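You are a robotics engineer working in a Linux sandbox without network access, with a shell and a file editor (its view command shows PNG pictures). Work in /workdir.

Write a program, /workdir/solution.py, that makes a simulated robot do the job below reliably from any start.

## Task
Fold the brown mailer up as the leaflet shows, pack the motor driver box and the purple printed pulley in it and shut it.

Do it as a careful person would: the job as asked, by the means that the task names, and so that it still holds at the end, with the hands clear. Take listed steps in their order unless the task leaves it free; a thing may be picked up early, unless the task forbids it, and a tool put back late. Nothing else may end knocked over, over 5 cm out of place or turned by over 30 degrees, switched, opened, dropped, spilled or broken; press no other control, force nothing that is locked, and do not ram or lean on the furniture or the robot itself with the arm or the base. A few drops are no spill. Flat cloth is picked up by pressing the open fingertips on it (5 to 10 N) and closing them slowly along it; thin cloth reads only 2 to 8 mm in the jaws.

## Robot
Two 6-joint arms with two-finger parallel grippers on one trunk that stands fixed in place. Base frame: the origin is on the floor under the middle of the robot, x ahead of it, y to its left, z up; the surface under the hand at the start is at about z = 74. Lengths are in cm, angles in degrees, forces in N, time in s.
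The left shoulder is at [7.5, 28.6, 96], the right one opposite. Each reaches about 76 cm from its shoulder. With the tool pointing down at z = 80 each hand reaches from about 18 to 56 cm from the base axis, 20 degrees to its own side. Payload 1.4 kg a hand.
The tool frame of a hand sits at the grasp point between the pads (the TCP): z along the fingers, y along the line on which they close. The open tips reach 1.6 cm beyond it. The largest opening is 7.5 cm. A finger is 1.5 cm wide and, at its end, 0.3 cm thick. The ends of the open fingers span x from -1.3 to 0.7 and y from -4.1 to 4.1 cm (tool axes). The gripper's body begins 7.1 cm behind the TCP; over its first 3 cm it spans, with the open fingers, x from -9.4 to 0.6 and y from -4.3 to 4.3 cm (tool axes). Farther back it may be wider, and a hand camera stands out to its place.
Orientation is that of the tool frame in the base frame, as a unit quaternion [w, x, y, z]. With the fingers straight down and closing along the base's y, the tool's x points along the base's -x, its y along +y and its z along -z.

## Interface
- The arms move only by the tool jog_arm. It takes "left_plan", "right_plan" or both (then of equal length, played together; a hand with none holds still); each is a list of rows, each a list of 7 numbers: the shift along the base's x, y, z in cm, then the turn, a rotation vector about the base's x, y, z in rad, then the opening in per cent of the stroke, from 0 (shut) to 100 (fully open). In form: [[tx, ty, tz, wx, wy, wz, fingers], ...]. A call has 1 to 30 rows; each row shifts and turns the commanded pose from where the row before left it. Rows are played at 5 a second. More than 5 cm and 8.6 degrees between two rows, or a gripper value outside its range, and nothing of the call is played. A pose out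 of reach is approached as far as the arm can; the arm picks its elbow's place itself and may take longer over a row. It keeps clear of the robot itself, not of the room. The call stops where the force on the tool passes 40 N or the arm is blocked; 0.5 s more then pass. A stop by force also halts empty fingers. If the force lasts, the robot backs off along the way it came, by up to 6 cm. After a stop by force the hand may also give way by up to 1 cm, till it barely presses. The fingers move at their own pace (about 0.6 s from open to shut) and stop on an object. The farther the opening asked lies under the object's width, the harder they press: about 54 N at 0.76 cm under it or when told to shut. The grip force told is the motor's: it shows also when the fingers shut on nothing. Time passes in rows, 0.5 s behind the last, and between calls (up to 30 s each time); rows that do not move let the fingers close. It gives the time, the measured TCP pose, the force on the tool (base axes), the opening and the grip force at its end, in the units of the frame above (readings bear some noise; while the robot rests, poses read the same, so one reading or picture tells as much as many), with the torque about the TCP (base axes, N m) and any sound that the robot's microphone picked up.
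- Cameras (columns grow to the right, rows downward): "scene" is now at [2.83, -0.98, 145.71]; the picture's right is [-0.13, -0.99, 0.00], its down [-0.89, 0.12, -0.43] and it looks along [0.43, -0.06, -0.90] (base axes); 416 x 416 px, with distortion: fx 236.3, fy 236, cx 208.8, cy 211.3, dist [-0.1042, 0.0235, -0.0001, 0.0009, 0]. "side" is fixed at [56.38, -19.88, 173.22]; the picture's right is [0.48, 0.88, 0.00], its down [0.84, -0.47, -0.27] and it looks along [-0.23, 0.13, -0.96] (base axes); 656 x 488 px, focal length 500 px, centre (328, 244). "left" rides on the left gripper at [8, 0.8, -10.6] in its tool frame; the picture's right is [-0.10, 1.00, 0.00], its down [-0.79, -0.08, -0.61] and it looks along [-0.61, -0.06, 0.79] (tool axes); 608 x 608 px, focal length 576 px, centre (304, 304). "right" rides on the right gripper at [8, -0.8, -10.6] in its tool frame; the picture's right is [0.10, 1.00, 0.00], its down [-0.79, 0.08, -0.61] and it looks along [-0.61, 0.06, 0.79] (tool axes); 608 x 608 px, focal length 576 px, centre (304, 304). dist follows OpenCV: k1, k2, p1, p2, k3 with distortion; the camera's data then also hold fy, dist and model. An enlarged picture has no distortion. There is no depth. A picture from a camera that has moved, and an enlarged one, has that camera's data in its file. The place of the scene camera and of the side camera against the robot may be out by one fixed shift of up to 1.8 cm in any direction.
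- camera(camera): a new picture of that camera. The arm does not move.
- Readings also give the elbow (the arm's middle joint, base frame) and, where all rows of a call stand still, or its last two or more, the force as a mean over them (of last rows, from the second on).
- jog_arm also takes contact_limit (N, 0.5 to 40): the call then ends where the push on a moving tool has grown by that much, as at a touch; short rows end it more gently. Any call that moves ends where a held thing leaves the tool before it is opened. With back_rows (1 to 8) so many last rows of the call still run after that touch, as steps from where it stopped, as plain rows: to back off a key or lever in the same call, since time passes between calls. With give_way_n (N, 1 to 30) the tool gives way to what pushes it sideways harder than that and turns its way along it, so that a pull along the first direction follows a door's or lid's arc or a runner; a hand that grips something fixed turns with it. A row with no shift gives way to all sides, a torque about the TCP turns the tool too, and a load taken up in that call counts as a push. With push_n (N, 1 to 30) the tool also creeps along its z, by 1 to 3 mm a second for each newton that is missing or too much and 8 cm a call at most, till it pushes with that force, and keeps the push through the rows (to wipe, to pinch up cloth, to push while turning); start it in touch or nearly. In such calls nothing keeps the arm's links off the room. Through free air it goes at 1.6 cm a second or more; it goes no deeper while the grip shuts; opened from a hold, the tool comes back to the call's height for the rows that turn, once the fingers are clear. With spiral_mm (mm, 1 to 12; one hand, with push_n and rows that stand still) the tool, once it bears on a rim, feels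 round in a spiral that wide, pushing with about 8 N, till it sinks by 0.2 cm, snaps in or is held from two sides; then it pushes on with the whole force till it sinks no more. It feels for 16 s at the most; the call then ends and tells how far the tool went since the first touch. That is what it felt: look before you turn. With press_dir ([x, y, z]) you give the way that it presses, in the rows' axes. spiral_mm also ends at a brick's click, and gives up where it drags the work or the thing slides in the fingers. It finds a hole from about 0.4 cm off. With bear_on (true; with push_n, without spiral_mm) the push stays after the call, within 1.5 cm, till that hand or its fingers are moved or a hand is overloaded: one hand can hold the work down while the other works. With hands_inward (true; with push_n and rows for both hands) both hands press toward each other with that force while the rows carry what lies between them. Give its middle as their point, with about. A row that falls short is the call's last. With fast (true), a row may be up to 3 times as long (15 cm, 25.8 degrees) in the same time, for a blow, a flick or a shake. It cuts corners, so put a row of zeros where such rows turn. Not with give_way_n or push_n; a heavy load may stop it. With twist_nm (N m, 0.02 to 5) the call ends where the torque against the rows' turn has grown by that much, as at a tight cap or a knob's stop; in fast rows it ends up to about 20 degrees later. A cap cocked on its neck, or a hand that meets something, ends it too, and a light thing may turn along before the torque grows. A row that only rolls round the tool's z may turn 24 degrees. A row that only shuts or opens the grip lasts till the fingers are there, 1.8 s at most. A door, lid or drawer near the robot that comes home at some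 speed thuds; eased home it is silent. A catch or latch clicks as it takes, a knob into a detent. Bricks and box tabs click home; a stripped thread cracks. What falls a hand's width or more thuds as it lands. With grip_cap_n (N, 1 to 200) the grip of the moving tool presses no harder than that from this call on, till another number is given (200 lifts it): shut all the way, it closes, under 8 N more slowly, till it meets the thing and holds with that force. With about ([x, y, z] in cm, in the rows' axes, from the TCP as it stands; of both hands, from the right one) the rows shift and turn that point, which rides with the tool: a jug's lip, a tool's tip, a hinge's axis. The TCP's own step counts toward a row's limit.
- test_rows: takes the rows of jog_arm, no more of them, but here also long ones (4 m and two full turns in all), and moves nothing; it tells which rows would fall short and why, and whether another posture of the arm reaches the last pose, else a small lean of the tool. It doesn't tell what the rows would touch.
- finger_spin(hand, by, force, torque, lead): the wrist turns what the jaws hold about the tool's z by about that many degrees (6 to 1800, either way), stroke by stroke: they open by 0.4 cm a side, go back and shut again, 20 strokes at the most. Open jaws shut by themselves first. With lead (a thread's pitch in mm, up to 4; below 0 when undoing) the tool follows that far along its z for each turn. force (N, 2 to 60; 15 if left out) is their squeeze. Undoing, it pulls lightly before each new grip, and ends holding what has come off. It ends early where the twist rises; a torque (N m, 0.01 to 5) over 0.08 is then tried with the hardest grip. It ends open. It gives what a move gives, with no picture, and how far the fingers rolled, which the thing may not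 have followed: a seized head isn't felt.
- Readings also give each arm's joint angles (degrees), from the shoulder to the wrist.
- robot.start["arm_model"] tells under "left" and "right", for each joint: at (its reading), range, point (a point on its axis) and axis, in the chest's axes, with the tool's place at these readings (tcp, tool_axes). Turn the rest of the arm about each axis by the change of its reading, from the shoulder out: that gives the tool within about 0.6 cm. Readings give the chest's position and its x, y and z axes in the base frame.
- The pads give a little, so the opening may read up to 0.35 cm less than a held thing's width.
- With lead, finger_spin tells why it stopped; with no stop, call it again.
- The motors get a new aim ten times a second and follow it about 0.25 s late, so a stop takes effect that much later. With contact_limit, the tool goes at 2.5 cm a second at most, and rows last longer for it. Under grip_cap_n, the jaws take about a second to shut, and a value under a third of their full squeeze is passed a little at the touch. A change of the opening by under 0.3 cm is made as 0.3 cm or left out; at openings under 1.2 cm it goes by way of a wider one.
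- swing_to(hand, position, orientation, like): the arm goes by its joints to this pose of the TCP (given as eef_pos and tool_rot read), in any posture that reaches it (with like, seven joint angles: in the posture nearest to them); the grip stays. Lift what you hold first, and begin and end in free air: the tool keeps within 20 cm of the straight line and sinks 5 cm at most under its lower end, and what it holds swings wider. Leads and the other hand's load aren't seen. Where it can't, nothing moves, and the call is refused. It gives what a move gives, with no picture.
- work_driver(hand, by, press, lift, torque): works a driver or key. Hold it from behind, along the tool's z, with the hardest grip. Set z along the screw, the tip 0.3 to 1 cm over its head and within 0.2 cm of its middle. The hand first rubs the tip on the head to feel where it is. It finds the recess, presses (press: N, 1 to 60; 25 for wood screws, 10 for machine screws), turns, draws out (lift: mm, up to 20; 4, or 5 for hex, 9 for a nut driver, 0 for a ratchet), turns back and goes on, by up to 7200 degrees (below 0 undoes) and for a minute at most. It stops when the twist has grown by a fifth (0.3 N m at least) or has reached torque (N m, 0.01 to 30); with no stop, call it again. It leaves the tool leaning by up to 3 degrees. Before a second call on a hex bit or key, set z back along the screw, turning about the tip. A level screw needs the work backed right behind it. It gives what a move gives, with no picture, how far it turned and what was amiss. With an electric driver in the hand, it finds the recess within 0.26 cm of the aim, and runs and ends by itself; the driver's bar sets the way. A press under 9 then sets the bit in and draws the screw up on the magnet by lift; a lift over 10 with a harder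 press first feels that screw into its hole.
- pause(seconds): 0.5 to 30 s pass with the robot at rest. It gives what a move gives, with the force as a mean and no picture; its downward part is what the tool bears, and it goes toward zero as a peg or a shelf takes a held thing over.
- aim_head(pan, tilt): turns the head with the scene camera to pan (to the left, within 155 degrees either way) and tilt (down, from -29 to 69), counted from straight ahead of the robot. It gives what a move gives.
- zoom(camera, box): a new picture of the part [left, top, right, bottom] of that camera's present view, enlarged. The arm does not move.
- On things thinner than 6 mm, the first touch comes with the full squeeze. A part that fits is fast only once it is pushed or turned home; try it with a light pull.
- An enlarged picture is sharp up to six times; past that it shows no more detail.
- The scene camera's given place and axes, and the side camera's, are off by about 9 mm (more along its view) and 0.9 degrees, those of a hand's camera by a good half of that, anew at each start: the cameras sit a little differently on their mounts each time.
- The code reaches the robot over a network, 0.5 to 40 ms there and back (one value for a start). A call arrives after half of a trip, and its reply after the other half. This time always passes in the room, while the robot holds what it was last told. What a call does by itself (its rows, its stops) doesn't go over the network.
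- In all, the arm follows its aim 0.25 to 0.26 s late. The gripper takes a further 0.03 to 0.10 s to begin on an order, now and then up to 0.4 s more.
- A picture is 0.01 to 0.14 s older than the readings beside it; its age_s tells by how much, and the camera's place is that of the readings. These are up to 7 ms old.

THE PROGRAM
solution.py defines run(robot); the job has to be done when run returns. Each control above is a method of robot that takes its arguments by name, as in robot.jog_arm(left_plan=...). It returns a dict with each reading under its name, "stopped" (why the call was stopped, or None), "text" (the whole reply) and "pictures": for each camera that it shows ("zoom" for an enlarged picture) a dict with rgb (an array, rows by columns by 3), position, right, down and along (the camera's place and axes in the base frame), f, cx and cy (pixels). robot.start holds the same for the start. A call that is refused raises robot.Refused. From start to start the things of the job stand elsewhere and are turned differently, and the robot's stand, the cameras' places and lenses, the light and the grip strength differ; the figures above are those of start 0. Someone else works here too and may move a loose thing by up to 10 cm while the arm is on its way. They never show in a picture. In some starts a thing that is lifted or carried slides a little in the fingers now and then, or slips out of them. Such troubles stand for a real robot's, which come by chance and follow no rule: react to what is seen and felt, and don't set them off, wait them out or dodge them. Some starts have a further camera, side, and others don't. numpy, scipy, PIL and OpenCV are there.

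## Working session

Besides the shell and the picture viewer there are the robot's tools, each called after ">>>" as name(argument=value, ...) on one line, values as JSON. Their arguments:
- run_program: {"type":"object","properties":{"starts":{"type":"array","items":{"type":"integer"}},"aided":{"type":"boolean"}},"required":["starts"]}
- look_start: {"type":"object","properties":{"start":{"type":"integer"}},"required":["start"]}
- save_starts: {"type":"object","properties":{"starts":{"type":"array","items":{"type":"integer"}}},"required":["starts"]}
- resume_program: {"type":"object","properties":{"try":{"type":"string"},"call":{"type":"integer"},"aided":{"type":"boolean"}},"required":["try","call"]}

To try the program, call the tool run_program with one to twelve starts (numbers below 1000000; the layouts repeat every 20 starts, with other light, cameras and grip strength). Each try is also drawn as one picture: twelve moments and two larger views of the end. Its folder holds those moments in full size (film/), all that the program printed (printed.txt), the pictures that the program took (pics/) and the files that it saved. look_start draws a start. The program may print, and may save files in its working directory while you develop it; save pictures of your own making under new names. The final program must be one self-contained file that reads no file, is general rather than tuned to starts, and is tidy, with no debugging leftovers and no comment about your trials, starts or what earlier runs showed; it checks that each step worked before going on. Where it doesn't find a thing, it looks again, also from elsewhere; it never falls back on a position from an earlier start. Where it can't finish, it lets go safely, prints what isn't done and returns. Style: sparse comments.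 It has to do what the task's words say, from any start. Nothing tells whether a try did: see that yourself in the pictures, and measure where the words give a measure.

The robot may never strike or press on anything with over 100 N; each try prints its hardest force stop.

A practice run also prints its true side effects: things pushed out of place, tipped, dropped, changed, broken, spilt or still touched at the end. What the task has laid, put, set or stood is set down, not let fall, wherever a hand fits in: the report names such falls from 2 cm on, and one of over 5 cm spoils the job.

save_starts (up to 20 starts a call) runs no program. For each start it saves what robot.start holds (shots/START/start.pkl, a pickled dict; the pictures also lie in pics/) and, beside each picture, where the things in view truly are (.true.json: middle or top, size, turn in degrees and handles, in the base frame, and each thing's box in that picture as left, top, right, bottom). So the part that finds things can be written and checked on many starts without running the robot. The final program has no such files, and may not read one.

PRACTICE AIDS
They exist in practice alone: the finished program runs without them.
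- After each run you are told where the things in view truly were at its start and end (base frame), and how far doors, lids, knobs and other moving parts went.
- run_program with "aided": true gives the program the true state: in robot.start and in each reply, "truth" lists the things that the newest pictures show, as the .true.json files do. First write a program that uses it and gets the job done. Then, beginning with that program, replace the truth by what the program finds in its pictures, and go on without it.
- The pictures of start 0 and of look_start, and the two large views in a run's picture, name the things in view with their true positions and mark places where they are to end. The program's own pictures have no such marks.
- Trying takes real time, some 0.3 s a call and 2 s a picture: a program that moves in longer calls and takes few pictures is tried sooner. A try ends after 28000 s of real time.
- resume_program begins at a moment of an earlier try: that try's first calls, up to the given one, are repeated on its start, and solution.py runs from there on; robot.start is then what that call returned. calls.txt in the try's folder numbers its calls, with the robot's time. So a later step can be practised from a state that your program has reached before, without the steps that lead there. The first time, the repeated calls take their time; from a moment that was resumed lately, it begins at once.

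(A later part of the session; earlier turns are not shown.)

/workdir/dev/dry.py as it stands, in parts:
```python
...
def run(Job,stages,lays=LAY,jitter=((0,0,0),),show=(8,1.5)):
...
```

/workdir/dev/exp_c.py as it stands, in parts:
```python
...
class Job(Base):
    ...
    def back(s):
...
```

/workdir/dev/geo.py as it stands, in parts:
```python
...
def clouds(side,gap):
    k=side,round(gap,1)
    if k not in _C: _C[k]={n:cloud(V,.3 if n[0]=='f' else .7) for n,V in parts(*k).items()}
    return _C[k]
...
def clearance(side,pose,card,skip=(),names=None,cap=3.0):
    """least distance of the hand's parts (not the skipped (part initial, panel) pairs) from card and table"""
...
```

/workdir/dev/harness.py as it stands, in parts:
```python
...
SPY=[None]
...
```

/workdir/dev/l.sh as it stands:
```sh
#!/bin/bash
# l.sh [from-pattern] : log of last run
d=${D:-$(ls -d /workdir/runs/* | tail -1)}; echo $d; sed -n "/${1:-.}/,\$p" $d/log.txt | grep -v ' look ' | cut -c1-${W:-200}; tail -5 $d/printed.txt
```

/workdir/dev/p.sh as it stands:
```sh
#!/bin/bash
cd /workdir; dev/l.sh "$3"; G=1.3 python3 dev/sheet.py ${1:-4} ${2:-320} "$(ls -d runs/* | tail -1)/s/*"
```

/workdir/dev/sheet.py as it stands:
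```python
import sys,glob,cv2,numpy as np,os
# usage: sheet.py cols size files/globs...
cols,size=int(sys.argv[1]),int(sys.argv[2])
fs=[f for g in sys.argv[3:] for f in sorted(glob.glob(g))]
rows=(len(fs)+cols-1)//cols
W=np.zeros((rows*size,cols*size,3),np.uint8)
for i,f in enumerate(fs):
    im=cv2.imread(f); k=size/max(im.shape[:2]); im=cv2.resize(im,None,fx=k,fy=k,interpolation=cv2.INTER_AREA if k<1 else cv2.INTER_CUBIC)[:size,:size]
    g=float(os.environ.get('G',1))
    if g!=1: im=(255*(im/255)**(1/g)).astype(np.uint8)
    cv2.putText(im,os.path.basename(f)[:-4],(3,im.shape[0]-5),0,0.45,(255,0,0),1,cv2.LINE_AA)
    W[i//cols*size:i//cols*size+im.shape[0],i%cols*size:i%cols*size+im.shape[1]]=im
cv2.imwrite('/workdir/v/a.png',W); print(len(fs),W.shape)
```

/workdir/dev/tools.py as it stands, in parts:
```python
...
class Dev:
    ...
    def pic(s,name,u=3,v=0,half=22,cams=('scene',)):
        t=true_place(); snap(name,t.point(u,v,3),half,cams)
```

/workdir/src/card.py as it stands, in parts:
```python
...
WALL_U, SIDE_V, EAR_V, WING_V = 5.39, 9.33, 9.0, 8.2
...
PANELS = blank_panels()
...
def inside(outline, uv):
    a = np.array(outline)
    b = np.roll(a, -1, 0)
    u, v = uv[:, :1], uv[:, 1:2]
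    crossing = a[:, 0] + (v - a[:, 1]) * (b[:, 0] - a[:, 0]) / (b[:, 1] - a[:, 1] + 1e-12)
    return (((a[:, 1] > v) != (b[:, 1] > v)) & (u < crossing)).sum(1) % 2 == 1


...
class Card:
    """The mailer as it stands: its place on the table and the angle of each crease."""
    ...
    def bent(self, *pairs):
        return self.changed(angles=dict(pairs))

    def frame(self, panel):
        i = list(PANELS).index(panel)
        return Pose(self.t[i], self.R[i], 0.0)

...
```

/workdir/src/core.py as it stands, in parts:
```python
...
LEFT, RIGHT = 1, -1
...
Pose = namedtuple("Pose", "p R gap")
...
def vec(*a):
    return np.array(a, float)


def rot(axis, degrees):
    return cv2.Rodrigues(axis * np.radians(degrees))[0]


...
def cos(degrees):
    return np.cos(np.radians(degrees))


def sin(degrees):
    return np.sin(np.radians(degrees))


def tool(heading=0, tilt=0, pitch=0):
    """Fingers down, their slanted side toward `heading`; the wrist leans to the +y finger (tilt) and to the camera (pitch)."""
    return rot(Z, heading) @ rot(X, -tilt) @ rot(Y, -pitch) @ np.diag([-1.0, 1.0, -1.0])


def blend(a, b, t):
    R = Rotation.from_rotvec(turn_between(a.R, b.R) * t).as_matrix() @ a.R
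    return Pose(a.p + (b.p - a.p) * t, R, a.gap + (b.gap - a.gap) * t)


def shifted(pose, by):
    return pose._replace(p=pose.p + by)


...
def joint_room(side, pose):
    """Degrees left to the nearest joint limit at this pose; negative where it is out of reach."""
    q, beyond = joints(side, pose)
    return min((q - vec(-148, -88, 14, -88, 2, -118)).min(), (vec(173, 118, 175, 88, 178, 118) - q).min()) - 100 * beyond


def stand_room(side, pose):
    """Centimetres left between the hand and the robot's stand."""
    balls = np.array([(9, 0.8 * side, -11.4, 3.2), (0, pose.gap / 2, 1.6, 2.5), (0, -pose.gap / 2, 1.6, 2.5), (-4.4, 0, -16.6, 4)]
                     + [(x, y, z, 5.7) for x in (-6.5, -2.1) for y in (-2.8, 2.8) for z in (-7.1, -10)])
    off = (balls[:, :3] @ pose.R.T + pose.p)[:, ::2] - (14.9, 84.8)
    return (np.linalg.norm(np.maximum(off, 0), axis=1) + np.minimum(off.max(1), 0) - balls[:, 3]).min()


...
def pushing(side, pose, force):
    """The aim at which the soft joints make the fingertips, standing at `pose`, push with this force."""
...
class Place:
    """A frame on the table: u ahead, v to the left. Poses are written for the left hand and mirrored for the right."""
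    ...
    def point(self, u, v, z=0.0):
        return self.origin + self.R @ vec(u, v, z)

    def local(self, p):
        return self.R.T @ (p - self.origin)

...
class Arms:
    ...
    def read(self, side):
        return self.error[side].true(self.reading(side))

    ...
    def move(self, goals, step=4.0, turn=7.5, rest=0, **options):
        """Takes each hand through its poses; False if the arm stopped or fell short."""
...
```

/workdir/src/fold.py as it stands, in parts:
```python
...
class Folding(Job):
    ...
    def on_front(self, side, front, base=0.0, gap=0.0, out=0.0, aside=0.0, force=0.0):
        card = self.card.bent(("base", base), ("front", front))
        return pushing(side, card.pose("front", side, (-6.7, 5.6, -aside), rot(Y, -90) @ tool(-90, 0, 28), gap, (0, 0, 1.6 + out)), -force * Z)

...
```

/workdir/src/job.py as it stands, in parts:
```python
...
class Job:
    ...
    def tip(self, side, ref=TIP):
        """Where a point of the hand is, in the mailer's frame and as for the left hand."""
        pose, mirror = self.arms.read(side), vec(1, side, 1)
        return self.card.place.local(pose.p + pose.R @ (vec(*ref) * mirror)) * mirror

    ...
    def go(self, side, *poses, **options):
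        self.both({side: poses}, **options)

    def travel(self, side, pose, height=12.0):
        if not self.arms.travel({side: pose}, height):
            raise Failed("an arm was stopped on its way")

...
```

>>> resume_program(try="runs/050_start10", call=80, aided=true)

```text
start 10: the program ran to its end; ended at 174 s after 45 calls; force stops 0; side effects: post box front is still touched; picture: runs/052_start10/film.png
truly, at the start (base frame, cm): brown mailer middle [23.6, -8.5, 74.1], turned -93.0 degrees; motor driver box middle [36.0, 23.1, 74.9], turned -75.0 degrees; brown mailer inside top [24.0, -8.5, 74.3], turned -93.0 degrees; purple printed pulley middle [39.0, -37.5, 74.8], turned -175.0 degrees; brown mailer left outer wall middle [24.1, 3.8, 74.1], turned to -0.0 degrees (shut 90.0, open 0.0); brown mailer left wall top middle [24.3, 7.1, 74.1], turned to 0.0 degrees (shut 90.0, open 0.0); brown mailer left back ear middle [32.3, 2.5, 74.1], turned to 0.0 degrees (shut 90.0, open 0.0); brown mailer right back ear middle [31.3, -20.2, 74.1], turned to 0.0 degrees (shut 90.0, open 0.0); brown mailer left inner wall middle [24.4, 10.3, 74.1], turned to 0.0 degrees (shut 90.0, open 0.0); brown mailer right lid wing middle [39.7, -19.6, 74.1], turned to 0.0 degrees (shut 90.0, open 0.0); brown mailer right inner wall middle [22.7, -27.2, 74.1], turned to 0.0 degrees (shut 90.0, open 0.0); brown mailer right wall top middle [22.9, -24.0, 74.1], turned to 0.0 degrees (shut 90.0, open 0.0); brown mailer left front ear middle [15.9, 3.3, 74.1], turned to -0.0 degrees (shut 90.0, open 0.0); brown mailer right outer wall middle [23.0, -20.7, 74.1], turned to -0.0 degrees (shut 90.0, open 0.0); brown mailer left lid wing middle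 [40.6, 1.1, 74.1], turned to 0.0 degrees (shut 90.0, open 0.0); brown mailer back wall middle [31.9, -8.8, 74.1], turned to -0.0 degrees (shut 90.0, open 0.0)
truly, at the end (base frame, cm): brown mailer middle [35.6, -5.6, 74.1], turned -97.0 degrees; motor driver box middle [36.0, 23.1, 74.9], turned -75.0 degrees; brown mailer inside top [36.0, -5.7, 74.3], turned -97.0 degrees; purple printed pulley middle [39.0, -37.5, 74.8], turned -175.0 degrees; brown mailer left front ear middle [31.5, 6.3, 77.0], turned to 1.2 degrees (shut 90.0, open 0.0); brown mailer front wall middle [30.1, -4.9, 77.1], turned to 87.6 degrees (shut 90.0, open 0.0); brown mailer right lid wing middle [40.6, -16.7, 85.3], turned to -1.0 degrees (shut 90.0, open 0.0); brown mailer left outer wall middle [37.1, 6.6, 74.2], turned to 0.9 degrees (shut 90.0, open 0.0); brown mailer left wall top middle [37.5, 9.8, 74.2], turned to -0.1 degrees (shut 90.0, open 0.0); brown mailer back wall middle [41.2, -6.3, 77.1], turned to 85.0 degrees (shut 90.0, open 0.0); brown mailer left back ear middle [43.3, 4.7, 76.9], turned to -18.3 degrees (shut 90.0, open 0.0); brown mailer left inner wall middle [37.9, 13.0, 74.3], turned to 0.1 degrees (shut 90.0, open 0.0); brown mailer left lid wing middle [43.2, 3.9, 85.3], turned to 0.1 degrees (shut 90.0, open 0.0); brown mailer right back ear middle [40.7, -17.5, 76.9], turned to -23.5 degrees (shut 90.0, open 0.0); brown mailer tuck flap middle [42.6, -6.5, 93.0], turned to 0.1 degrees (shut 90.0, open 0.0); brown mailer lid middle [41.9, -6.4, 85.3], turned to -0.1 degrees (shut 90.0, open 0.0)
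truly, parts that move: brown mailer left outer wall turns from 90 (shut) to 0 (open) degrees: -0 at the start, -0 to 2.6 on the way, 0.9 at the end; brown mailer left wall top turns from 90 (shut) to 0 (open) degrees: 0 at the start, -0.1 to 1.8 on the way, -0.1 at the end; brown mailer left back ear turns from 90 (shut) to 0 (open) degrees: 0 at the start, -54.1 to 0.1 on the way, -18.3 at the end; brown mailer right back ear turns from 90 (shut) to 0 (open) degrees: 0 at the start, -54.1 to 0 on the way, -23.5 at the end; brown mailer left inner wall turns from 90 (shut) to 0 (open) degrees: 0 at the start, 0 to 1.3 on the way, 0.1 at the end; brown mailer right lid wing turns from 90 (shut) to 0 (open) degrees: 0 at the start, -20.2 to 48.7 on the way, -1 at the end; brown mailer right inner wall turns from 90 (shut) to 0 (open) degrees: 0 at the start, 0 to 0 on the way, -0 at the end; brown mailer right wall top turns from 90 (shut) to 0 (open) degrees: 0 at the start, 0 to 0 on the way, 0 at the end
```

```bash
cd /workdir; dev/l.sh
```

```text
/workdir/runs/052_start10
nearest checkpoint 0.09999999999999964
resumed after take_wing 80
81 slide_87: M23.5,-8.5,-3 back=73 lid=2 Rwing=38 | r 7.5,-9.1,12.0 e0.3,-0.1,0.1 F7,-2,-3 w0.2 j9 f+/Rwing*@1 f-/Rwing0.3@1
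82 slide_88: back=38 lid=10 | r 13.4,-9.2,9.0 e-0.2,-0.3,-0.1 F-5,1,2 w0.2 j35 f+/Rwing*@2 f-/Rwing*@1
84 slide_90: M23.8,-7.8,-5 back=41 lid=6 Rwing=36 | l 2.2,19.2,8.9 e0.0,0.2,0.3 F3,-2,-2 w7.5 j33 
85 slide_93: M34.4,-6.9,-5 | r 13.1,-9.3,9.1 e-0.5,-0.1,-0.0 F-3,0,-0 w0.2 j37 f+/Rwing*@1 f-/Rwing0.2@1
86 slide_95: M34.6,-6.7,-5 back=34 lid=1 Rwing=26 | r 14.9,-9.2,7.2 e-0.2,0.3,0.1 F1,-2,-1 w0.2 j28 f+/Rwing*@2 f-/Rwing*@2
87 slide_96: back=30 Rwing=24 | r 15.0,-9.3,7.2 e-0.1,0.1,0.1 F-1,1,0 w4.0 j28 
88 slide_97: | r 14.8,-14.7,10.1 e0.0,-0.1,0.1 F0,1,-1 w4.0 j28 
90 =slide_to_work: M34.6,-6.7,-5 back=30? Rwing=24 
CK slide_to_work call 90 clock 112 real 28
94 crease110: | r 22.7,-16.8,6.2 e-0.1,0.2,0.3 F4,-1,-0 w0.0 j39 
95 crease111: M34.6,-6.6,-5 z1.2 t6 back=83 Louter=3 lid=8 | r 6.7,-5.2,18.0 e0.6,0.1,-0.1 F5,-2,-1 w0.0 j43 f+/tuck*@2 f-/tuck*@2
96 crease113: M34.6,-6.7,-5 back=115 Louter=-0 | r -0.7,-4.8,12.2 e0.5,0.2,0.8 F1,-1,3 w0.0 j52 f+/lid*@0 f-/lid*@0
97 crease114: back=128 lid=1 | r 1.8,-2.8,4.9 e0.2,0.1,1.0 F-4,-3,5 w0.0 j59 f+/back*@-0 f+/lid*@0 f-/back*@0 f-/lid*@0
98 crease116: back=139 Lbe=-6 Rbe=-6 | r 1.0,-2.9,4.1 e1.3,1.3,2.4 F0,1,12 w0.0 j57 f+/back*@0 f+/lid*@0 f-/back*@0 f-/lid*@0
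   est 138.54245907602393
99 crease116: back=144 Lbe=-14 Rbe=-14 | r 0.6,-3.0,3.7 e2.2,2.1,3.4 F0,-1,17 w0.0 j56 f+/back*@0 f+/lid*@0 f-/back*@0 f-/lid*@0
   est 143.75025139232366
100 crease116: back=147 Lbe=-22 Rbe=-22 | r 0.4,-3.0,3.4 e2.8,2.7,3.9 F-1,-2,22 w0.0 j56 f+/back*@0 f+/lid*@0 f-/back*@0 f-/lid*@0
   est 147.42306662951594
101 crease116: back=150 Lbe=-30 Rbe=-30 | r 0.1,-3.3,3.0 e3.2,2.9,4.2 F-0,1,25 w0.0 j55 f+/back*@0 f+/lid*@0 f-/back0.1@-0 f-/lid*@0
   est 151.52568515835083
102 crease116: back=152 Lbe=-38 Rbe=-38 | r -0.1,-3.3,2.7 e3.6,3.5,4.4 F-1,0,26 w0.0 j55 f+/back*@0 f+/lid*@0 f-/back0.2@0 f-/lid*@0
   est 155.264583410526
103 crease116: back=157 Lbe=-54 Rbe=-54 | r -0.5,-3.4,2.1 e4.0,4.1,4.5 F0,1,26 w0.0 j54 f+/back*@0 f+/lid*@0 f-/lid*@1
   est 161.91448143759422
104 crease121: M34.5,-6.7,-5 back=91 Lbe=-32 Rbe=-32 | r 11.4,-16.8,17.4 e-0.2,0.2,0.1 F-5,1,-1 w0.0 j17 
108 =crease_back: M34.5,-6.7,-5 back=91 Lbe=-32? Rbe=-32 Rwing=24 
CK crease_back call 108 clock 147 real 46
109 raise_139: | r 2.1,-14.0,16.3 e-0.3,0.1,0.1 F2,-0,0 w6.0 j40 
110 raise_140: | r 4.5,-9.5,11.7 e-0.1,0.1,0.3 F-1,-1,1 w6.0 j38 
111 raise_141: M34.6,-6.7,-4 | r 4.1,-9.5,11.6 e-0.1,0.1,0.2 F-1,0,2 w0.2 j37 f+/Rwing*@1 f-/Rwing0.2@1
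112 raise_142: M35.3,-6.0,-6 z2.8 t25 back=76 lid=-2 Rbe=-21 Rwing=37 | r 11.6,-9.4,9.9 e-0.0,0.4,0.6 F-7,0,-0 w0.2 j24 
115 raise_145: M35.4,-6.0,-6 z2.8 t25 Lbe=-14 | l -5.7,5.6,6.7 e-0.2,0.1,0.2 F-2,2,1 w7.5 j37 
116 raise_146: M36.1,-6.3,-7 z3.4 t36 back=87 front=26 Lbe=-5 Louter=2 | l -4.9,5.5,7.8 e0.3,-0.2,0.7 F-1,0,3 w0.2 j39 
117 raise_148: M35.5,-5.9,-7 z0.4 t4 front=86 Lbe=-18 lid=2 Rbe=-24 Rwing=28 | l -5.4,5.4,2.0 e0.2,-0.0,0.6 F-2,1,2 w0.2 j56 f+/front0.1@0 f-/front*@1 | r 5.6,-9.4,11.7 e0.1,0.1,0.2 F6,-1,0 w0.2 j46 f
118 raise_150: M35.5,-5.7,-7 back=83 front=88 | l -5.5,5.3,1.2 e1.3,-1.3,1.2 F2,-3,6 w0.2 j53 f+/front*@3 f-/front*@3
120 raise_152: back=89 Rwing=-20 | r 5.6,-9.5,11.5 e-0.2,0.1,0.1 F-6,1,0 w0.2 j20 f+/Rwing*@2 f-/Rwing0.2@2
121 raise_153: M35.6,-5.6,-7 back=85 lid=-0 Rwing=-1 | r 6.2,-9.8,11.5 e0.1,0.0,0.1 F3,-0,1 w0.2 j43 f+/Rwing*@2 f-/Rwing0.1@2
122 raise_154: | r 6.0,-9.7,11.4 e-0.1,0.1,-0.0 F1,-0,-1 w4.0 j43 
123 raise_155: | r 6.3,-14.7,16.0 e-0.4,0.1,-0.2 F-1,-0,-1 w4.0 j28 
125 =raise_front: M35.6,-5.6,-7 back=85 front=88 Lbe=-18 Rbe=-24 
CK raise_front call 125 clock 174 real 43
```

```bash
cd /workdir
cat > /tmp/e.py <<'E'
import sys,itertools; sys.path[:0]=['/workdir/dev']
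from dry import *
import geo
side=LEFT; E=('back ear',side)
base=C.Card(33.5,0,0,{'back':87,'front':89,('front ear',side):88,('wing',side):2})
def pose(e,ang,r=3.8,z=2.0,off=.55):
    f=base.bent((E,e)).frame(E); at=f.p+f.R@vec(5.39+z,9+r,-off); return base.place.pose(side,base.place.local(at),tool(*ang))
grid=[(h,t,p) for h in range(-90,1,15) for t in range(-30,61,15) for p in(0,15,30,45)]
es=(-30,0,30,55,80,105,130,160)
score=np.zeros((len(es),len(grid))); why={}
for i,e in enumerate(es):
    c=base.bent((E,e))
    for k,g in enumerate(grid):
        p=pose(e,g)
        jr=min(joint_room(side,shifted(p,d)) for d in(vec(1,-8,0),vec(-1,8,0)))
        if jr<8 or stand_room(side,p)<2: score[i,k]=-5; continue
        cl,w=geo.clearance(side,p,c,skip=[('f',E)],cap=1.3)
        f=c.frame(E); F=np.vstack([geo.clouds(side,0)[n] for n in('f+','f-')])@p.R.T+p.p; L=(F-f.p)@f.R; m=C.inside(C.PANELS[E][3],L[:,:2])&(L[:,2]<2.5)
        pen=max(0,L[m,2].max()+.1) if m.any() else 0
        score[i,k]=cl-pen*(1.0 if e>150 else .5); why[i,k]=(round(cl,1),w,round(pen,1),round(jr))
R=[tool(*g) for g in grid]; D=np.array([[np.degrees(np.arccos(np.clip((np.trace(a.T@b)-1)/2,-1,1))) for b in R] for a in R])
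cost=-score[0]; back=[]
for i in range(1,len(es)):
    M=cost[:,None]+(D/45)**2; back.append(M.argmin(0)); cost=M.min(0)-score[i]
k=cost.argmin(); path=[k]
for b in back[::-1]: k=b[k]; path.append(k)
for i,k in enumerate(path[::-1]): print(es[i],grid[k],why[i,k])
E
time python3 /tmp/e.py
```

```text
-30 (-15, 60, 0) (1.3, '', np.float64(0.6), 16)
0 (-15, 60, 0) (1.3, '', np.float64(0.2), 19)
30 (-15, 60, 0) (1.3, '', np.float64(0.1), 23)
55 (-15, 60, 0) (1.3, '', 0, 27)
80 (-15, 60, 15) (1.3, '', 0, 27)
105 (0, 60, 15) (np.float64(1.2), 'f-/Lfear', 0, 29)
130 (-15, 60, 30) (np.float64(0.5), 'body/Lwing', 0, 28)
160 (0, 60, 30) (np.float64(0.0), 'body/Lwing', 0, 20)
real	0m16.944s
user	0m16.718s
sys	0m0.246s
```

```bash
cd /workdir; sed -i 's/(D\/45)\*\*2/(D\/90)**2/; s/for t in range(-30,61,15) for p in(0,15,30,45)/for t in (-30,-15,0,15,30,42,54) for p in(0,12,24,36,46)/' /tmp/e.py; python3 /tmp/e.py; sed -i "s/('front ear',side):88/('front ear',side):0/" /tmp/e.py; python3 /tmp/e.py
```

```text
-30 (-45, 30, 0) (1.3, '', np.float64(0.3), 9)
0 (-60, 42, 12) (1.3, '', np.float64(0.1), 9)
30 (-45, 54, 12) (1.3, '', 0, 11)
55 (-30, 54, 24) (1.3, '', 0, 31)
80 (-15, 54, 24) (1.3, '', 0, 31)
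105 (0, 54, 24) (np.float64(0.8), 'f-/Lfear', 0, 24)
130 (0, 0, 36) (np.float64(1.0), 'f+/Lfear', np.float64(0.5), 29)
160 (0, 0, 46) (np.float64(1.3), 'f+/back', np.float64(0.0), 25)
-30 (-45, 30, 0) (1.3, '', np.float64(0.3), 9)
0 (-60, 42, 12) (1.3, '', np.float64(0.1), 9)
30 (-45, 54, 12) (1.3, '', 0, 11)
55 (-30, 54, 24) (1.3, '', 0, 31)
80 (-15, 42, 36) (1.3, '', 0, 23)
105 (0, 15, 36) (1.3, '', 0, 18)
130 (-15, 0, 46) (1.3, '', np.float64(0.1), 16)
160 (0, 0, 46) (np.float64(1.3), 'f+/back', np.float64(0.0), 25)
```

```bash
cd /workdir; cat >> /tmp/e.py <<'E'
import fold
j=fold.Folding.__new__(fold.Folding); j.card=base; H=j.on_front(-side,89)
HC=np.vstack([c[::3] for c in geo.clouds(-side,0).values()])@H.R.T+H.p
from scipy.spatial import cKDTree
tree=cKDTree(HC)
for k in np.argsort(-score[-1])[:22]:
    p=pose(160,grid[k]); W=np.vstack(list(geo.clouds(side,0).values()))@p.R.T+p.p
    print(grid[k],why[len(es)-1,k],'other',tree.query(W)[0].min().round(1),'stand',stand_room(side,p).round(1))
E
python3 /tmp/e.py | tail -22 | sed 's/np.float64//g'
```

```text
(-90, -30, 0) (1.3, '', 0, 39) other 0.1 stand 8.4
(-90, -30, 12) (1.3, '', 0, 30) other 0.2 stand 7.8
(-90, -30, 24) ((1.3), 'f+/back', 0, 23) other 2.1 stand 7.6
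(0, 0, 46) ((1.3), 'f+/back', (0.0), 25) other 2.5 stand 3.5
(-75, -30, 12) (1.3, '', (0.1), 35) other 0.1 stand 8.5
(-90, -30, 36) ((1.2), 'f+/back', 0, 19) other 4.5 stand 7.6
(0, -15, 46) ((1.3), 'f-/back', (0.1), 35) other 0.7 stand 3.5
(-15, -15, 46) ((1.1), 'body/front', 0, 26) other 0.5 stand 4.0
(0, 15, 46) ((1.1), 'cam/T', 0, 18) other 5.2 stand 3.5
(-15, 0, 46) ((0.9), 'body/Lwing', 0, 21) other 3.6 stand 4.2
(-75, -15, 46) ((0.9), 'body/Lwing', 0, 23) other 4.8 stand 9.8
(-60, -15, 46) ((0.8), 'body/front', 0, 18) other 2.9 stand 8.7
(-75, -30, 24) ((0.8), 'body/front', 0, 25) other 0.8 stand 8.0
(-90, -30, 46) ((0.8), 'body/Lwing', 0, 18) other 6.7 stand 7.8
(-60, -30, 24) ((0.7), 'body/front', (0.0), 30) other 0.1 stand 8.1
(-75, -15, 36) ((0.7), 'body/lid', 0, 28) other 2.7 stand 10.0
(-30, -15, 46) ((0.6), 'body/front', 0, 20) other 0.9 stand 5.6
(-45, -15, 46) ((0.5), 'body/front', 0, 17) other 1.4 stand 8.0
(-75, -30, 36) ((0.5), 'body/Lfear', 0, 17) other 2.9 stand 7.5
(0, -30, 46) ((0.6), 'body/front', (0.2), 35) other 0.1 stand 3.5
(0, 30, 46) ((0.4), 'cam/T', 0, 13) other 7.2 stand 3.5
(-15, -30, 36) ((0.6), 'body/lid', (0.2), 43) other 0.1 stand 4.2
```

```bash
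cd /workdir; cat > /tmp/e2.py <<'E'
exec(open('/tmp/e.py').read().split('grid=')[0])
def ev(path):
  for (e0,a0),(e1,a1) in zip(path,path[1:]):
    for t in(0,.5):
        e=e0+(e1-e0)*t; p=pose(e,a0); R=blend(p,pose(e,a1),t).R; p=Pose(p.p+1.6*(p.R-R)[:,2],R,0); c=base.bent((E,e))
        jr=min(joint_room(side,shifted(p,d)) for d in(vec(1,-8,0),vec(-1,8,0))); cl,w=geo.clearance(side,p,c,skip=[('f',E)],cap=1.5)
        f=c.frame(E); F=np.vstack([geo.clouds(side,0)[n] for n in('f+','f-')])@p.R.T+p.p; L=(F-f.p)@f.R; m=C.inside(C.PANELS[E][3],L[:,:2])&(L[:,2]<2.5)
        print(f'{e:.0f}: {cl:.1f} {w} pen {L[m,2].max()+.14:.1f} j{jr:.0f}',end=' | ')
  print('\n')
ev([(-45,(-55,22,25)),(0,(-55,22,25)),(35,(-60,15,38)),(70,(-80,-12,42)),(105,(-90,-26,38)),(135,(-90,-30,33)),(162,(-90,-30,33)),(162,(-90,-30,33))])
ev([(-45,(-70,5,42)),(0,(-70,5,42)),(35,(-75,-5,44)),(70,(-85,-18,42)),(105,(-90,-26,38)),(135,(-90,-30,33))])
E
python3 /tmp/e2.py
```

```text
-45: 0.1 body/Lwing pen 1.5 j52 | -22: 0.0 body/Lwing pen 1.1 j52 | 0: 0.0 body/Lwing pen 0.6 j54 | 18: 0.0 body/Lwing pen 0.3 j52 | 35: 0.0 body/Lwing pen -0.0 j45 | 52: 0.0 body/Lwing pen 0.5 j34 | 70: 1.5  pen 0.6 j24 | 88: 1.5  pen 0.2 j19 | 105: 1.5  pen 0.1 j16 | 120: 1.3 body/Lfear pen 0.1 j15 | 135: 0.8 body/Lfear pen -0.0 j16 | 148: 1.1 body/Lfear pen -0.1 j18 | 162: 1.1 f+/back pen -0.2 j20 | 162: 1.1 f+/back pen -0.2 j20 | 

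-45: 0.0 body/Lwing pen 2.6 j48 | -22: 0.0 body/Lwing pen 1.8 j48 | 0: 0.0 body/Lwing pen 0.9 j45 | 18: 0.0 f+/Lwing pen 0.6 j39 | 35: 0.3 body/Lwing pen 0.7 j32 | 52: 1.0 body/Lwing pen 0.8 j26 | 70: 1.5  pen 0.5 j21 | 88: 1.5  pen 0.2 j18 | 105: 1.5  pen 0.1 j16 | 120: 1.3 body/Lfear pen 0.1 j15 | 
```

```bash
cd /workdir; sed -i '/^ev(/d' /tmp/e2.py; cat >> /tmp/e2.py <<'E'
ev([(-45,(-20,56,0)),(0,(-25,56,5)),(35,(-32,52,20)),(62,(-42,36,34)),(76,(-62,8,42)),(92,(-85,-18,41)),(115,(-90,-27,35)),(135,(-90,-28,31)),(162,(-90,-28,31))])
E
python3 /tmp/e2.py
```

```text
-45: 1.5  pen 0.8 j13 | -22: 1.5  pen 0.4 j15 | 0: 1.5  pen 0.3 j18 | 18: 1.5  pen 0.2 j29 | 35: 1.5  pen 0.2 j35 | 48: 1.4 body/Lwing pen 0.1 j38 | 62: 0.0 body/Lwing pen -0.1 j40 | 69: 0.0 body/Lwing pen -0.0 j40 | 76: 0.0 body/Lwing pen 0.2 j32 | 84: 0.7 body/Lwing pen 0.3 j26 | 92: 1.5  pen 0.1 j20 | 104: 1.5  pen 0.1 j18 | 115: 1.5  pen 0.1 j16 | 125: 1.3 body/Lfear pen 0.1 j17 | 135: 1.0 body/Lfear pen 0.0 j18 | 148: 1.3 body/Lfear pen -0.1 j20 | 
```

```bash
cd /workdir; sed -i '/^ev(/d' /tmp/e2.py; cat >> /tmp/e2.py <<'E'
ev([(35,(-22,54,15)),(70,(-15,50,28)),(92,(-25,20,42)),(100,(-55,-12,44)),(115,(-88,-28,35)),(135,(-90,-28,31))])
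ev([(35,(-22,54,15)),(75,(-15,48,30)),(95,(-50,0,46)),(112,(-88,-28,35)),(135,(-90,-28,31))])
E
python3 /tmp/e2.py
```

```text
35: 1.5  pen 0.2 j34 | 52: 1.5  pen 0.1 j33 | 70: 1.5  pen 0.1 j35 | 81: 0.6 body/Lwing pen -0.1 j26 | 92: 1.0 body/Lwing pen -0.1 j18 | 96: 0.7 body/Lwing pen 0.2 j16 | 100: 1.5  pen 0.3 j13 | 108: 1.4 body/Lfear pen 0.1 j13 | 115: 1.4 body/Lfear pen 0.1 j14 | 125: 1.1 body/Lfear pen 0.1 j16 | 

35: 1.5  pen 0.2 j34 | 55: 1.5  pen 0.1 j34 | 75: 1.5  pen 0.0 j32 | 85: 0.5 body/Lwing pen -0.1 j25 | 95: 0.8 body/Lwing pen 0.2 j17 | 104: 1.5  pen 0.1 j15 | 112: 1.5 body/Lfear pen 0.1 j14 | 124: 1.2 body/Lfear pen 0.1 j16 | 
```

```bash
cd /workdir; cat > src/sides.py <<'E'
from fold import *

BOX_X = 36.5
FRONT_EAR_WAY = [(e, (-90, 0, 35)) for e in (-25, 10, 45, 80, 110, 135)]
BACK_EAR_WAY = [(-55, (-20, 56, 0)), (0, (-22, 56, 5)), (40, (-22, 54, 15)), (80, (-15, 48, 30)), (100, (-50, 0, 46)),
                (115, (-88, -28, 35)), (135, (-90, -28, 31))]


class Sides(Folding):
    def steady(self, place=None, front=89, roll=0.0, force=6):
        """Sets the box and its front wall with the hand that pinches that wall."""
        side, place = self.holder, place or self.card.place
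        wall = Card(*place.origin[:2], place.yaw, {"front": front})
        pose = wall.pose("front", side, (-6.7, self.grip_v, 0), rot(Y, -90) @ tool(-90, 0, 28))
        pivot, turn = place.point(0, side * SIDE_V), rot(place.R[:, 0], -side * roll)
        self.go(side, pushing(side, Pose(pivot + turn @ (pose.p - pivot), turn @ pose.R, 0.0), -force * Z), turn=4)

    def set_box(self):
        self.holder = -self.lead
        self.grip_v = self.tip(self.holder)[1]
        goal = Place(BOX_X, self.lane, 0)
        self.steady(goal, force=1)
        self.steady(goal)
        self.card = Card(BOX_X, self.lane, 0, self.card.angles)
        self.look()

    def fold_ear(self, side, wall, most=160):
        ear, u = (wall + " ear", side), WALL_U + 2.0
        way = FRONT_EAR_WAY if wall == "front" else BACK_EAR_WAY

        def pose(angle, angles, shift=(0, 0, 0)):
            frame = self.card.bent((ear, angle)).frame(ear)
            at = self.card.place.local(frame.p + frame.R @ vec(-u if wall == "front" else u, side * (EAR_V + 3.8), -0.5))
            return self.at(side, at * vec(1, side, 1) + shift, angles)

        last = way[-1][1]
        self.travel(side, pose(*way[0], (0, 6, 3)), 9)
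        self.go(side, pose(*way[0]), step=2.5)
        self.go(side, *(pose(*point) for point in way[1:]), turn=7.5)
        self.go(side, pose(most, last), step=1.0, rest=1)
        self.go(side, pose(120, last), pose(85, last, (0, 0, 1)), pose(70, last, (0, 3, 6)), step=2.5)

    def ears(self, side):
        self.fold_ear(side, "back")
        self.fold_ear(side, "front")
        self.go(side, self.at(side, (-1, 24, 9), (0, 45, 15)), step=4, turn=7.5)
        self.look()

    def beside(self, side, v, z, tilt, pitch, gap=0.0, force=None):
        """Across a side wall; v and z place the inner finger's tip."""
        return self.at(side, (-0.5, v, z), (0, tilt, pitch), gap, (0, -gap / 2, 1.6), force)

    def raise_side(self, side):
        def behind(angle, tilt, pitch):
            return self.beside(side, SIDE_V + 9.8 * cos(angle) + 0.5 * sin(angle), 0.14 + 9.8 * sin(angle) - 0.5 * cos(angle), tilt, pitch)

        self.go(side, self.beside(side, 23.5, 2.5, 52, 5), step=3)
        self.steady(roll=12, force=0)
        self.go(side, self.beside(side, 23, 0.5, 52, 5), self.beside(side, 19, 0.5, 52, 5))
        self.steady()
        self.go(side, behind(20, 55, 5), behind(40, 50, 10))
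        self.go(side, behind(52, 45, 16), behind(65, 38, 22))
        self.go(side, behind(78, 30, 26), behind(90, 20, 26), step=1.2)
        self.look()

    def roll_side(self, side):
        def pose(v, z, tilt, gap, force=None):
            return self.beside(side, v, z, tilt, 26, gap, force)

        self.go(side, pose(8.6, 10, 20, 1), pose(6.8, 9.8, 20, 5.2), step=0.8)
        self.go(side, pose(5.2, 8.5, 20, 5.2), step=0.8)
        self.go(side, pose(4.7, 6.6, 20, 5.3), pose(4.9, 5.6, 20, 5.1), step=0.8)
        self.go(side, pose(5.4, 4.0, 15, 4.4), step=0.8, rest=1)
        self.go(side, pose(6.6, 2.5, 8, 3.1), step=0.8, rest=1)
        self.go(side, pose(7.9, 1.7, 0, 1.9), step=0.8, rest=1)
        self.go(side, pose(9, 1.5, 0, 0), rest=5)
        self.go(side, pose(9, 1.5, 0, 0, (0, 0, -20)), rest=3)
        self.go(side, pose(9, 1.5, 0, 0), rest=1)
        self.go(side, pose(7, 1.5, 0, 4), rest=3)
        self.go(side, pose(7, 9, 0, 4), step=3)
        self.look()
E
cat > dev/exp.py <<'E'
from tools import *
import sides
class Job(Dev,sides.Sides):
    LOUD=('fold_ear','raise_side','roll_side','steady'); PICS=()
    def lanes(s):
        T=SPY[0].T; s.lane=float(np.clip((T['motor driver box']['centre'][1]+T['purple printed pulley']['centre'][1])/2,-8,8))
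    def ears1(s): s.ears(s.lead)
    def raise1(s): s.raise_side(s.lead)
    def roll1(s): s.roll_side(s.lead); s.pic('end',0,0,16,('scene','side'))
STAGES=['calibrate','lanes','square_up','take_wing','slide_to_work','crease_back','raise_front','set_box','ears1','raise1','roll1']
E
cat > /tmp/d.py <<'E'
import sys; sys.path[:0]=['/workdir/dev']
from dry import *
import sides
class J(sides.Sides):
    def look(s,*a,**k): pass
    def init(s):
        s.lead=LEFT if s.lane>0 else RIGHT; s.card=C.Card(33.5,s.lane,0,{'back':86,'front':89}); s.arms.move({-s.lead:s.on_front(-s.lead,89)})
    def one(s): s.ears(s.lead); s.raise_side(s.lead); s.roll_side(s.lead)
    def two(s): s.holder=s.lead; s.steady(); s.ears(-s.lead); s.raise_side(-s.lead); s.roll_side(-s.lead)
run(J,['init','set_box','one','two'],lays=(0,3,12,13,19))
E
python3 /tmp/d.py
```

```text
time 107
fold_ear37<ears44 joint (-27, 0, -1, (-9, 87, 14, 114, 43, -44)) stand 6.8 0
fold_ear38<ears44 joint (-12, 0, -1, (-6, 84, 29, 100, 42, -42)) stand 22.7 0
fold_ear39<ears44 joint (5, 0, -1, (-3, 76, 49, 83, 39, -36)) stand 7.9 0
roll_side77<one8 joint (35, 0, -1, (27, 23, 140, 4, 100, 24)) stand -0.1 0
roll_side78<one8 joint (35, 0, -1, (27, 23, 140, 4, 100, 24)) stand 0.7 0
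roll_side77<two9 joint (50, 12, -1, (42, 34, 125, 14, 104, 39)) stand 0.4 12
roll_side78<two9 joint (50, 19, -1, (41, 32, 125, 12, 105, 38)) stand 1.0 12
```

>>> resume_program(try="runs/052_start10", call=125, aided=true)

```text
start 10: the program ran to its end; ended at 180 s after 5 calls; force stops 0; side effects: post box front is still touched; picture: runs/053_start10/film.png
truly, at the start (base frame, cm): brown mailer middle [23.6, -8.5, 74.1], turned -93.0 degrees; motor driver box middle [36.0, 23.1, 74.9], turned -75.0 degrees; brown mailer inside top [24.0, -8.5, 74.3], turned -93.0 degrees; purple printed pulley middle [39.0, -37.5, 74.8], turned -175.0 degrees; brown mailer left outer wall middle [24.1, 3.8, 74.1], turned to -0.0 degrees (shut 90.0, open 0.0); brown mailer left wall top middle [24.3, 7.1, 74.1], turned to 0.0 degrees (shut 90.0, open 0.0); brown mailer left back ear middle [32.3, 2.5, 74.1], turned to 0.0 degrees (shut 90.0, open 0.0); brown mailer right back ear middle [31.3, -20.2, 74.1], turned to 0.0 degrees (shut 90.0, open 0.0); brown mailer left inner wall middle [24.4, 10.3, 74.1], turned to 0.0 degrees (shut 90.0, open 0.0); brown mailer right lid wing middle [39.7, -19.6, 74.1], turned to 0.0 degrees (shut 90.0, open 0.0); brown mailer right inner wall middle [22.7, -27.2, 74.1], turned to 0.0 degrees (shut 90.0, open 0.0); brown mailer right wall top middle [22.9, -24.0, 74.1], turned to 0.0 degrees (shut 90.0, open 0.0); brown mailer left front ear middle [15.9, 3.3, 74.1], turned to -0.0 degrees (shut 90.0, open 0.0); brown mailer right outer wall middle [23.0, -20.7, 74.1], turned to -0.0 degrees (shut 90.0, open 0.0); brown mailer left lid wing middle [40.6, 1.1, 74.1], turned to 0.0 degrees (shut 90.0, open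 0.0); brown mailer back wall middle [31.9, -8.8, 74.1], turned to -0.0 degrees (shut 90.0, open 0.0)
truly, at the end (base frame, cm): brown mailer middle [37.0, -7.4, 74.1], turned -92.0 degrees; motor driver box middle [36.0, 23.1, 74.9], turned -75.0 degrees; brown mailer inside top [37.4, -7.4, 74.3], turned -92.0 degrees; purple printed pulley middle [39.0, -37.5, 74.8], turned -175.0 degrees; brown mailer left front ear middle [32.0, 4.2, 77.0], turned to 1.2 degrees (shut 90.0, open 0.0); brown mailer front wall middle [31.5, -7.1, 77.1], turned to 88.2 degrees (shut 90.0, open 0.0); brown mailer right lid wing middle [43.0, -18.0, 85.3], turned to -1.0 degrees (shut 90.0, open 0.0); brown mailer left outer wall middle [37.5, 4.9, 74.2], turned to 0.7 degrees (shut 90.0, open 0.0); brown mailer right back ear middle [43.1, -18.8, 76.9], turned to -23.5 degrees (shut 90.0, open 0.0); brown mailer left wall top middle [37.6, 8.2, 74.2], turned to -0.1 degrees (shut 90.0, open 0.0); brown mailer back wall middle [42.6, -7.6, 77.1], turned to 84.8 degrees (shut 90.0, open 0.0); brown mailer left back ear middle [43.8, 3.6, 76.9], turned to -18.3 degrees (shut 90.0, open 0.0); brown mailer left inner wall middle [37.7, 11.4, 74.3], turned to 0.1 degrees (shut 90.0, open 0.0); brown mailer right wall top middle [36.3, -22.9, 74.2], turned to 0.0 degrees (shut 90.0, open 0.0); brown mailer right inner wall middle [36.2, -26.2, 74.2], turned to -0.0 degrees (shut 90.0, open 0.0); brown mailer right outer wall middle [36.5, -19.7, 74.2], turned to 0.2 degrees (shut 90.0, open 0.0)
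truly, parts that move: brown mailer left outer wall turns from 90 (shut) to 0 (open) degrees: -0 at the start, -0 to 2.6 on the way, 0.7 at the end; brown mailer left wall top turns from 90 (shut) to 0 (open) degrees: 0 at the start, -0.1 to 1.8 on the way, -0.1 at the end; brown mailer left back ear turns from 90 (shut) to 0 (open) degrees: 0 at the start, -54.1 to 0.1 on the way, -18.3 at the end; brown mailer right back ear turns from 90 (shut) to 0 (open) degrees: 0 at the start, -54.1 to 0 on the way, -23.5 at the end; brown mailer left inner wall turns from 90 (shut) to 0 (open) degrees: 0 at the start, 0 to 1.3 on the way, 0.1 at the end; brown mailer right lid wing turns from 90 (shut) to 0 (open) degrees: 0 at the start, -20.2 to 48.7 on the way, -1 at the end; brown mailer right inner wall turns from 90 (shut) to 0 (open) degrees: 0 at the start, 0 to 0 on the way, -0 at the end; brown mailer right wall top turns from 90 (shut) to 0 (open) degrees: 0 at the start, 0 to 0 on the way, 0 at the end
```

```bash
cd /workdir; dev/p.sh 2 450
```

```text
/workdir/runs/053_start10
resumed after raise_front 125
126 steady16: M37.1,-7.6,-2 z0.3 t3 back=85 front=85 Lbe=-18 Rbe=-24 | l -5.7,5.2,1.8 e0.2,-0.1,0.6 F3,-1,0 w0.2 j59 f+/front*@2 f-/front*@3
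127 steady16: M37.0,-7.4,-2 front=88 | l -5.7,5.3,1.1 e1.1,-1.0,1.4 F-3,4,4 w0.2 j58 f+/front*@3 f-/front0.2@3
129 =set_box: M37.0,-7.4,-2 back=85 front=88 Lbe=-18 Rbe=-24 
CK set_box call 129 clock 177 real 6
   !! 130 179.8 None ['right OOR: row 9 (row 9: joint 4 at its end (1 is at the shoulder); short by 0.8 cm and 6.0 degrees)']
Traceback (most recent call last):
  File "/workdir/dev/harness.py", line 84, in drive
    getattr(job,st)() if isinstance(st,str) else getattr(job,st[0])(*st[1:])
    ~~~~~~~~~~~~~~~^^
  File "/workdir/dev/exp.py", line 7, in ears1
    def ears1(s): s.ears(s.lead)
                  ~~~~~~^^^^^^^^
  File "/workdir/src/sides.py", line 44, in ears
    self.fold_ear(side, "back")
    ~~~~~~~~~~~~~^^^^^^^^^^^^^^
  File "/workdir/src/sides.py", line 37, in fold_ear
    self.travel(side, pose(*way[0], (0, 6, 3)), 9)
    ~~~~~~~~~~~^^^^^^^^^^^^^^^^^^^^^^^^^^^^^^^^^^^
  File "/workdir/src/job.py", line 34, in travel
    raise Failed("an arm was stopped on its way")
core.Failed: an arm was stopped on its way

130 error: Traceback (most recent call last):
  File "/workdir/dev/sheet.py", line 13, in <module>
    cv2.imwrite('/workdir/v/a.png',W); print(len(fs),W.shape)
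    ~~~~~~~~~~~^^^^^^^^^^^^^^^^^^^^^^
cv2.error: OpenCV(4.12.0) /io/opencv/modules/imgcodecs/src/loadsave.cpp:1146: error: (-215:Assertion failed) !_img.empty() in function 'imwrite'
```

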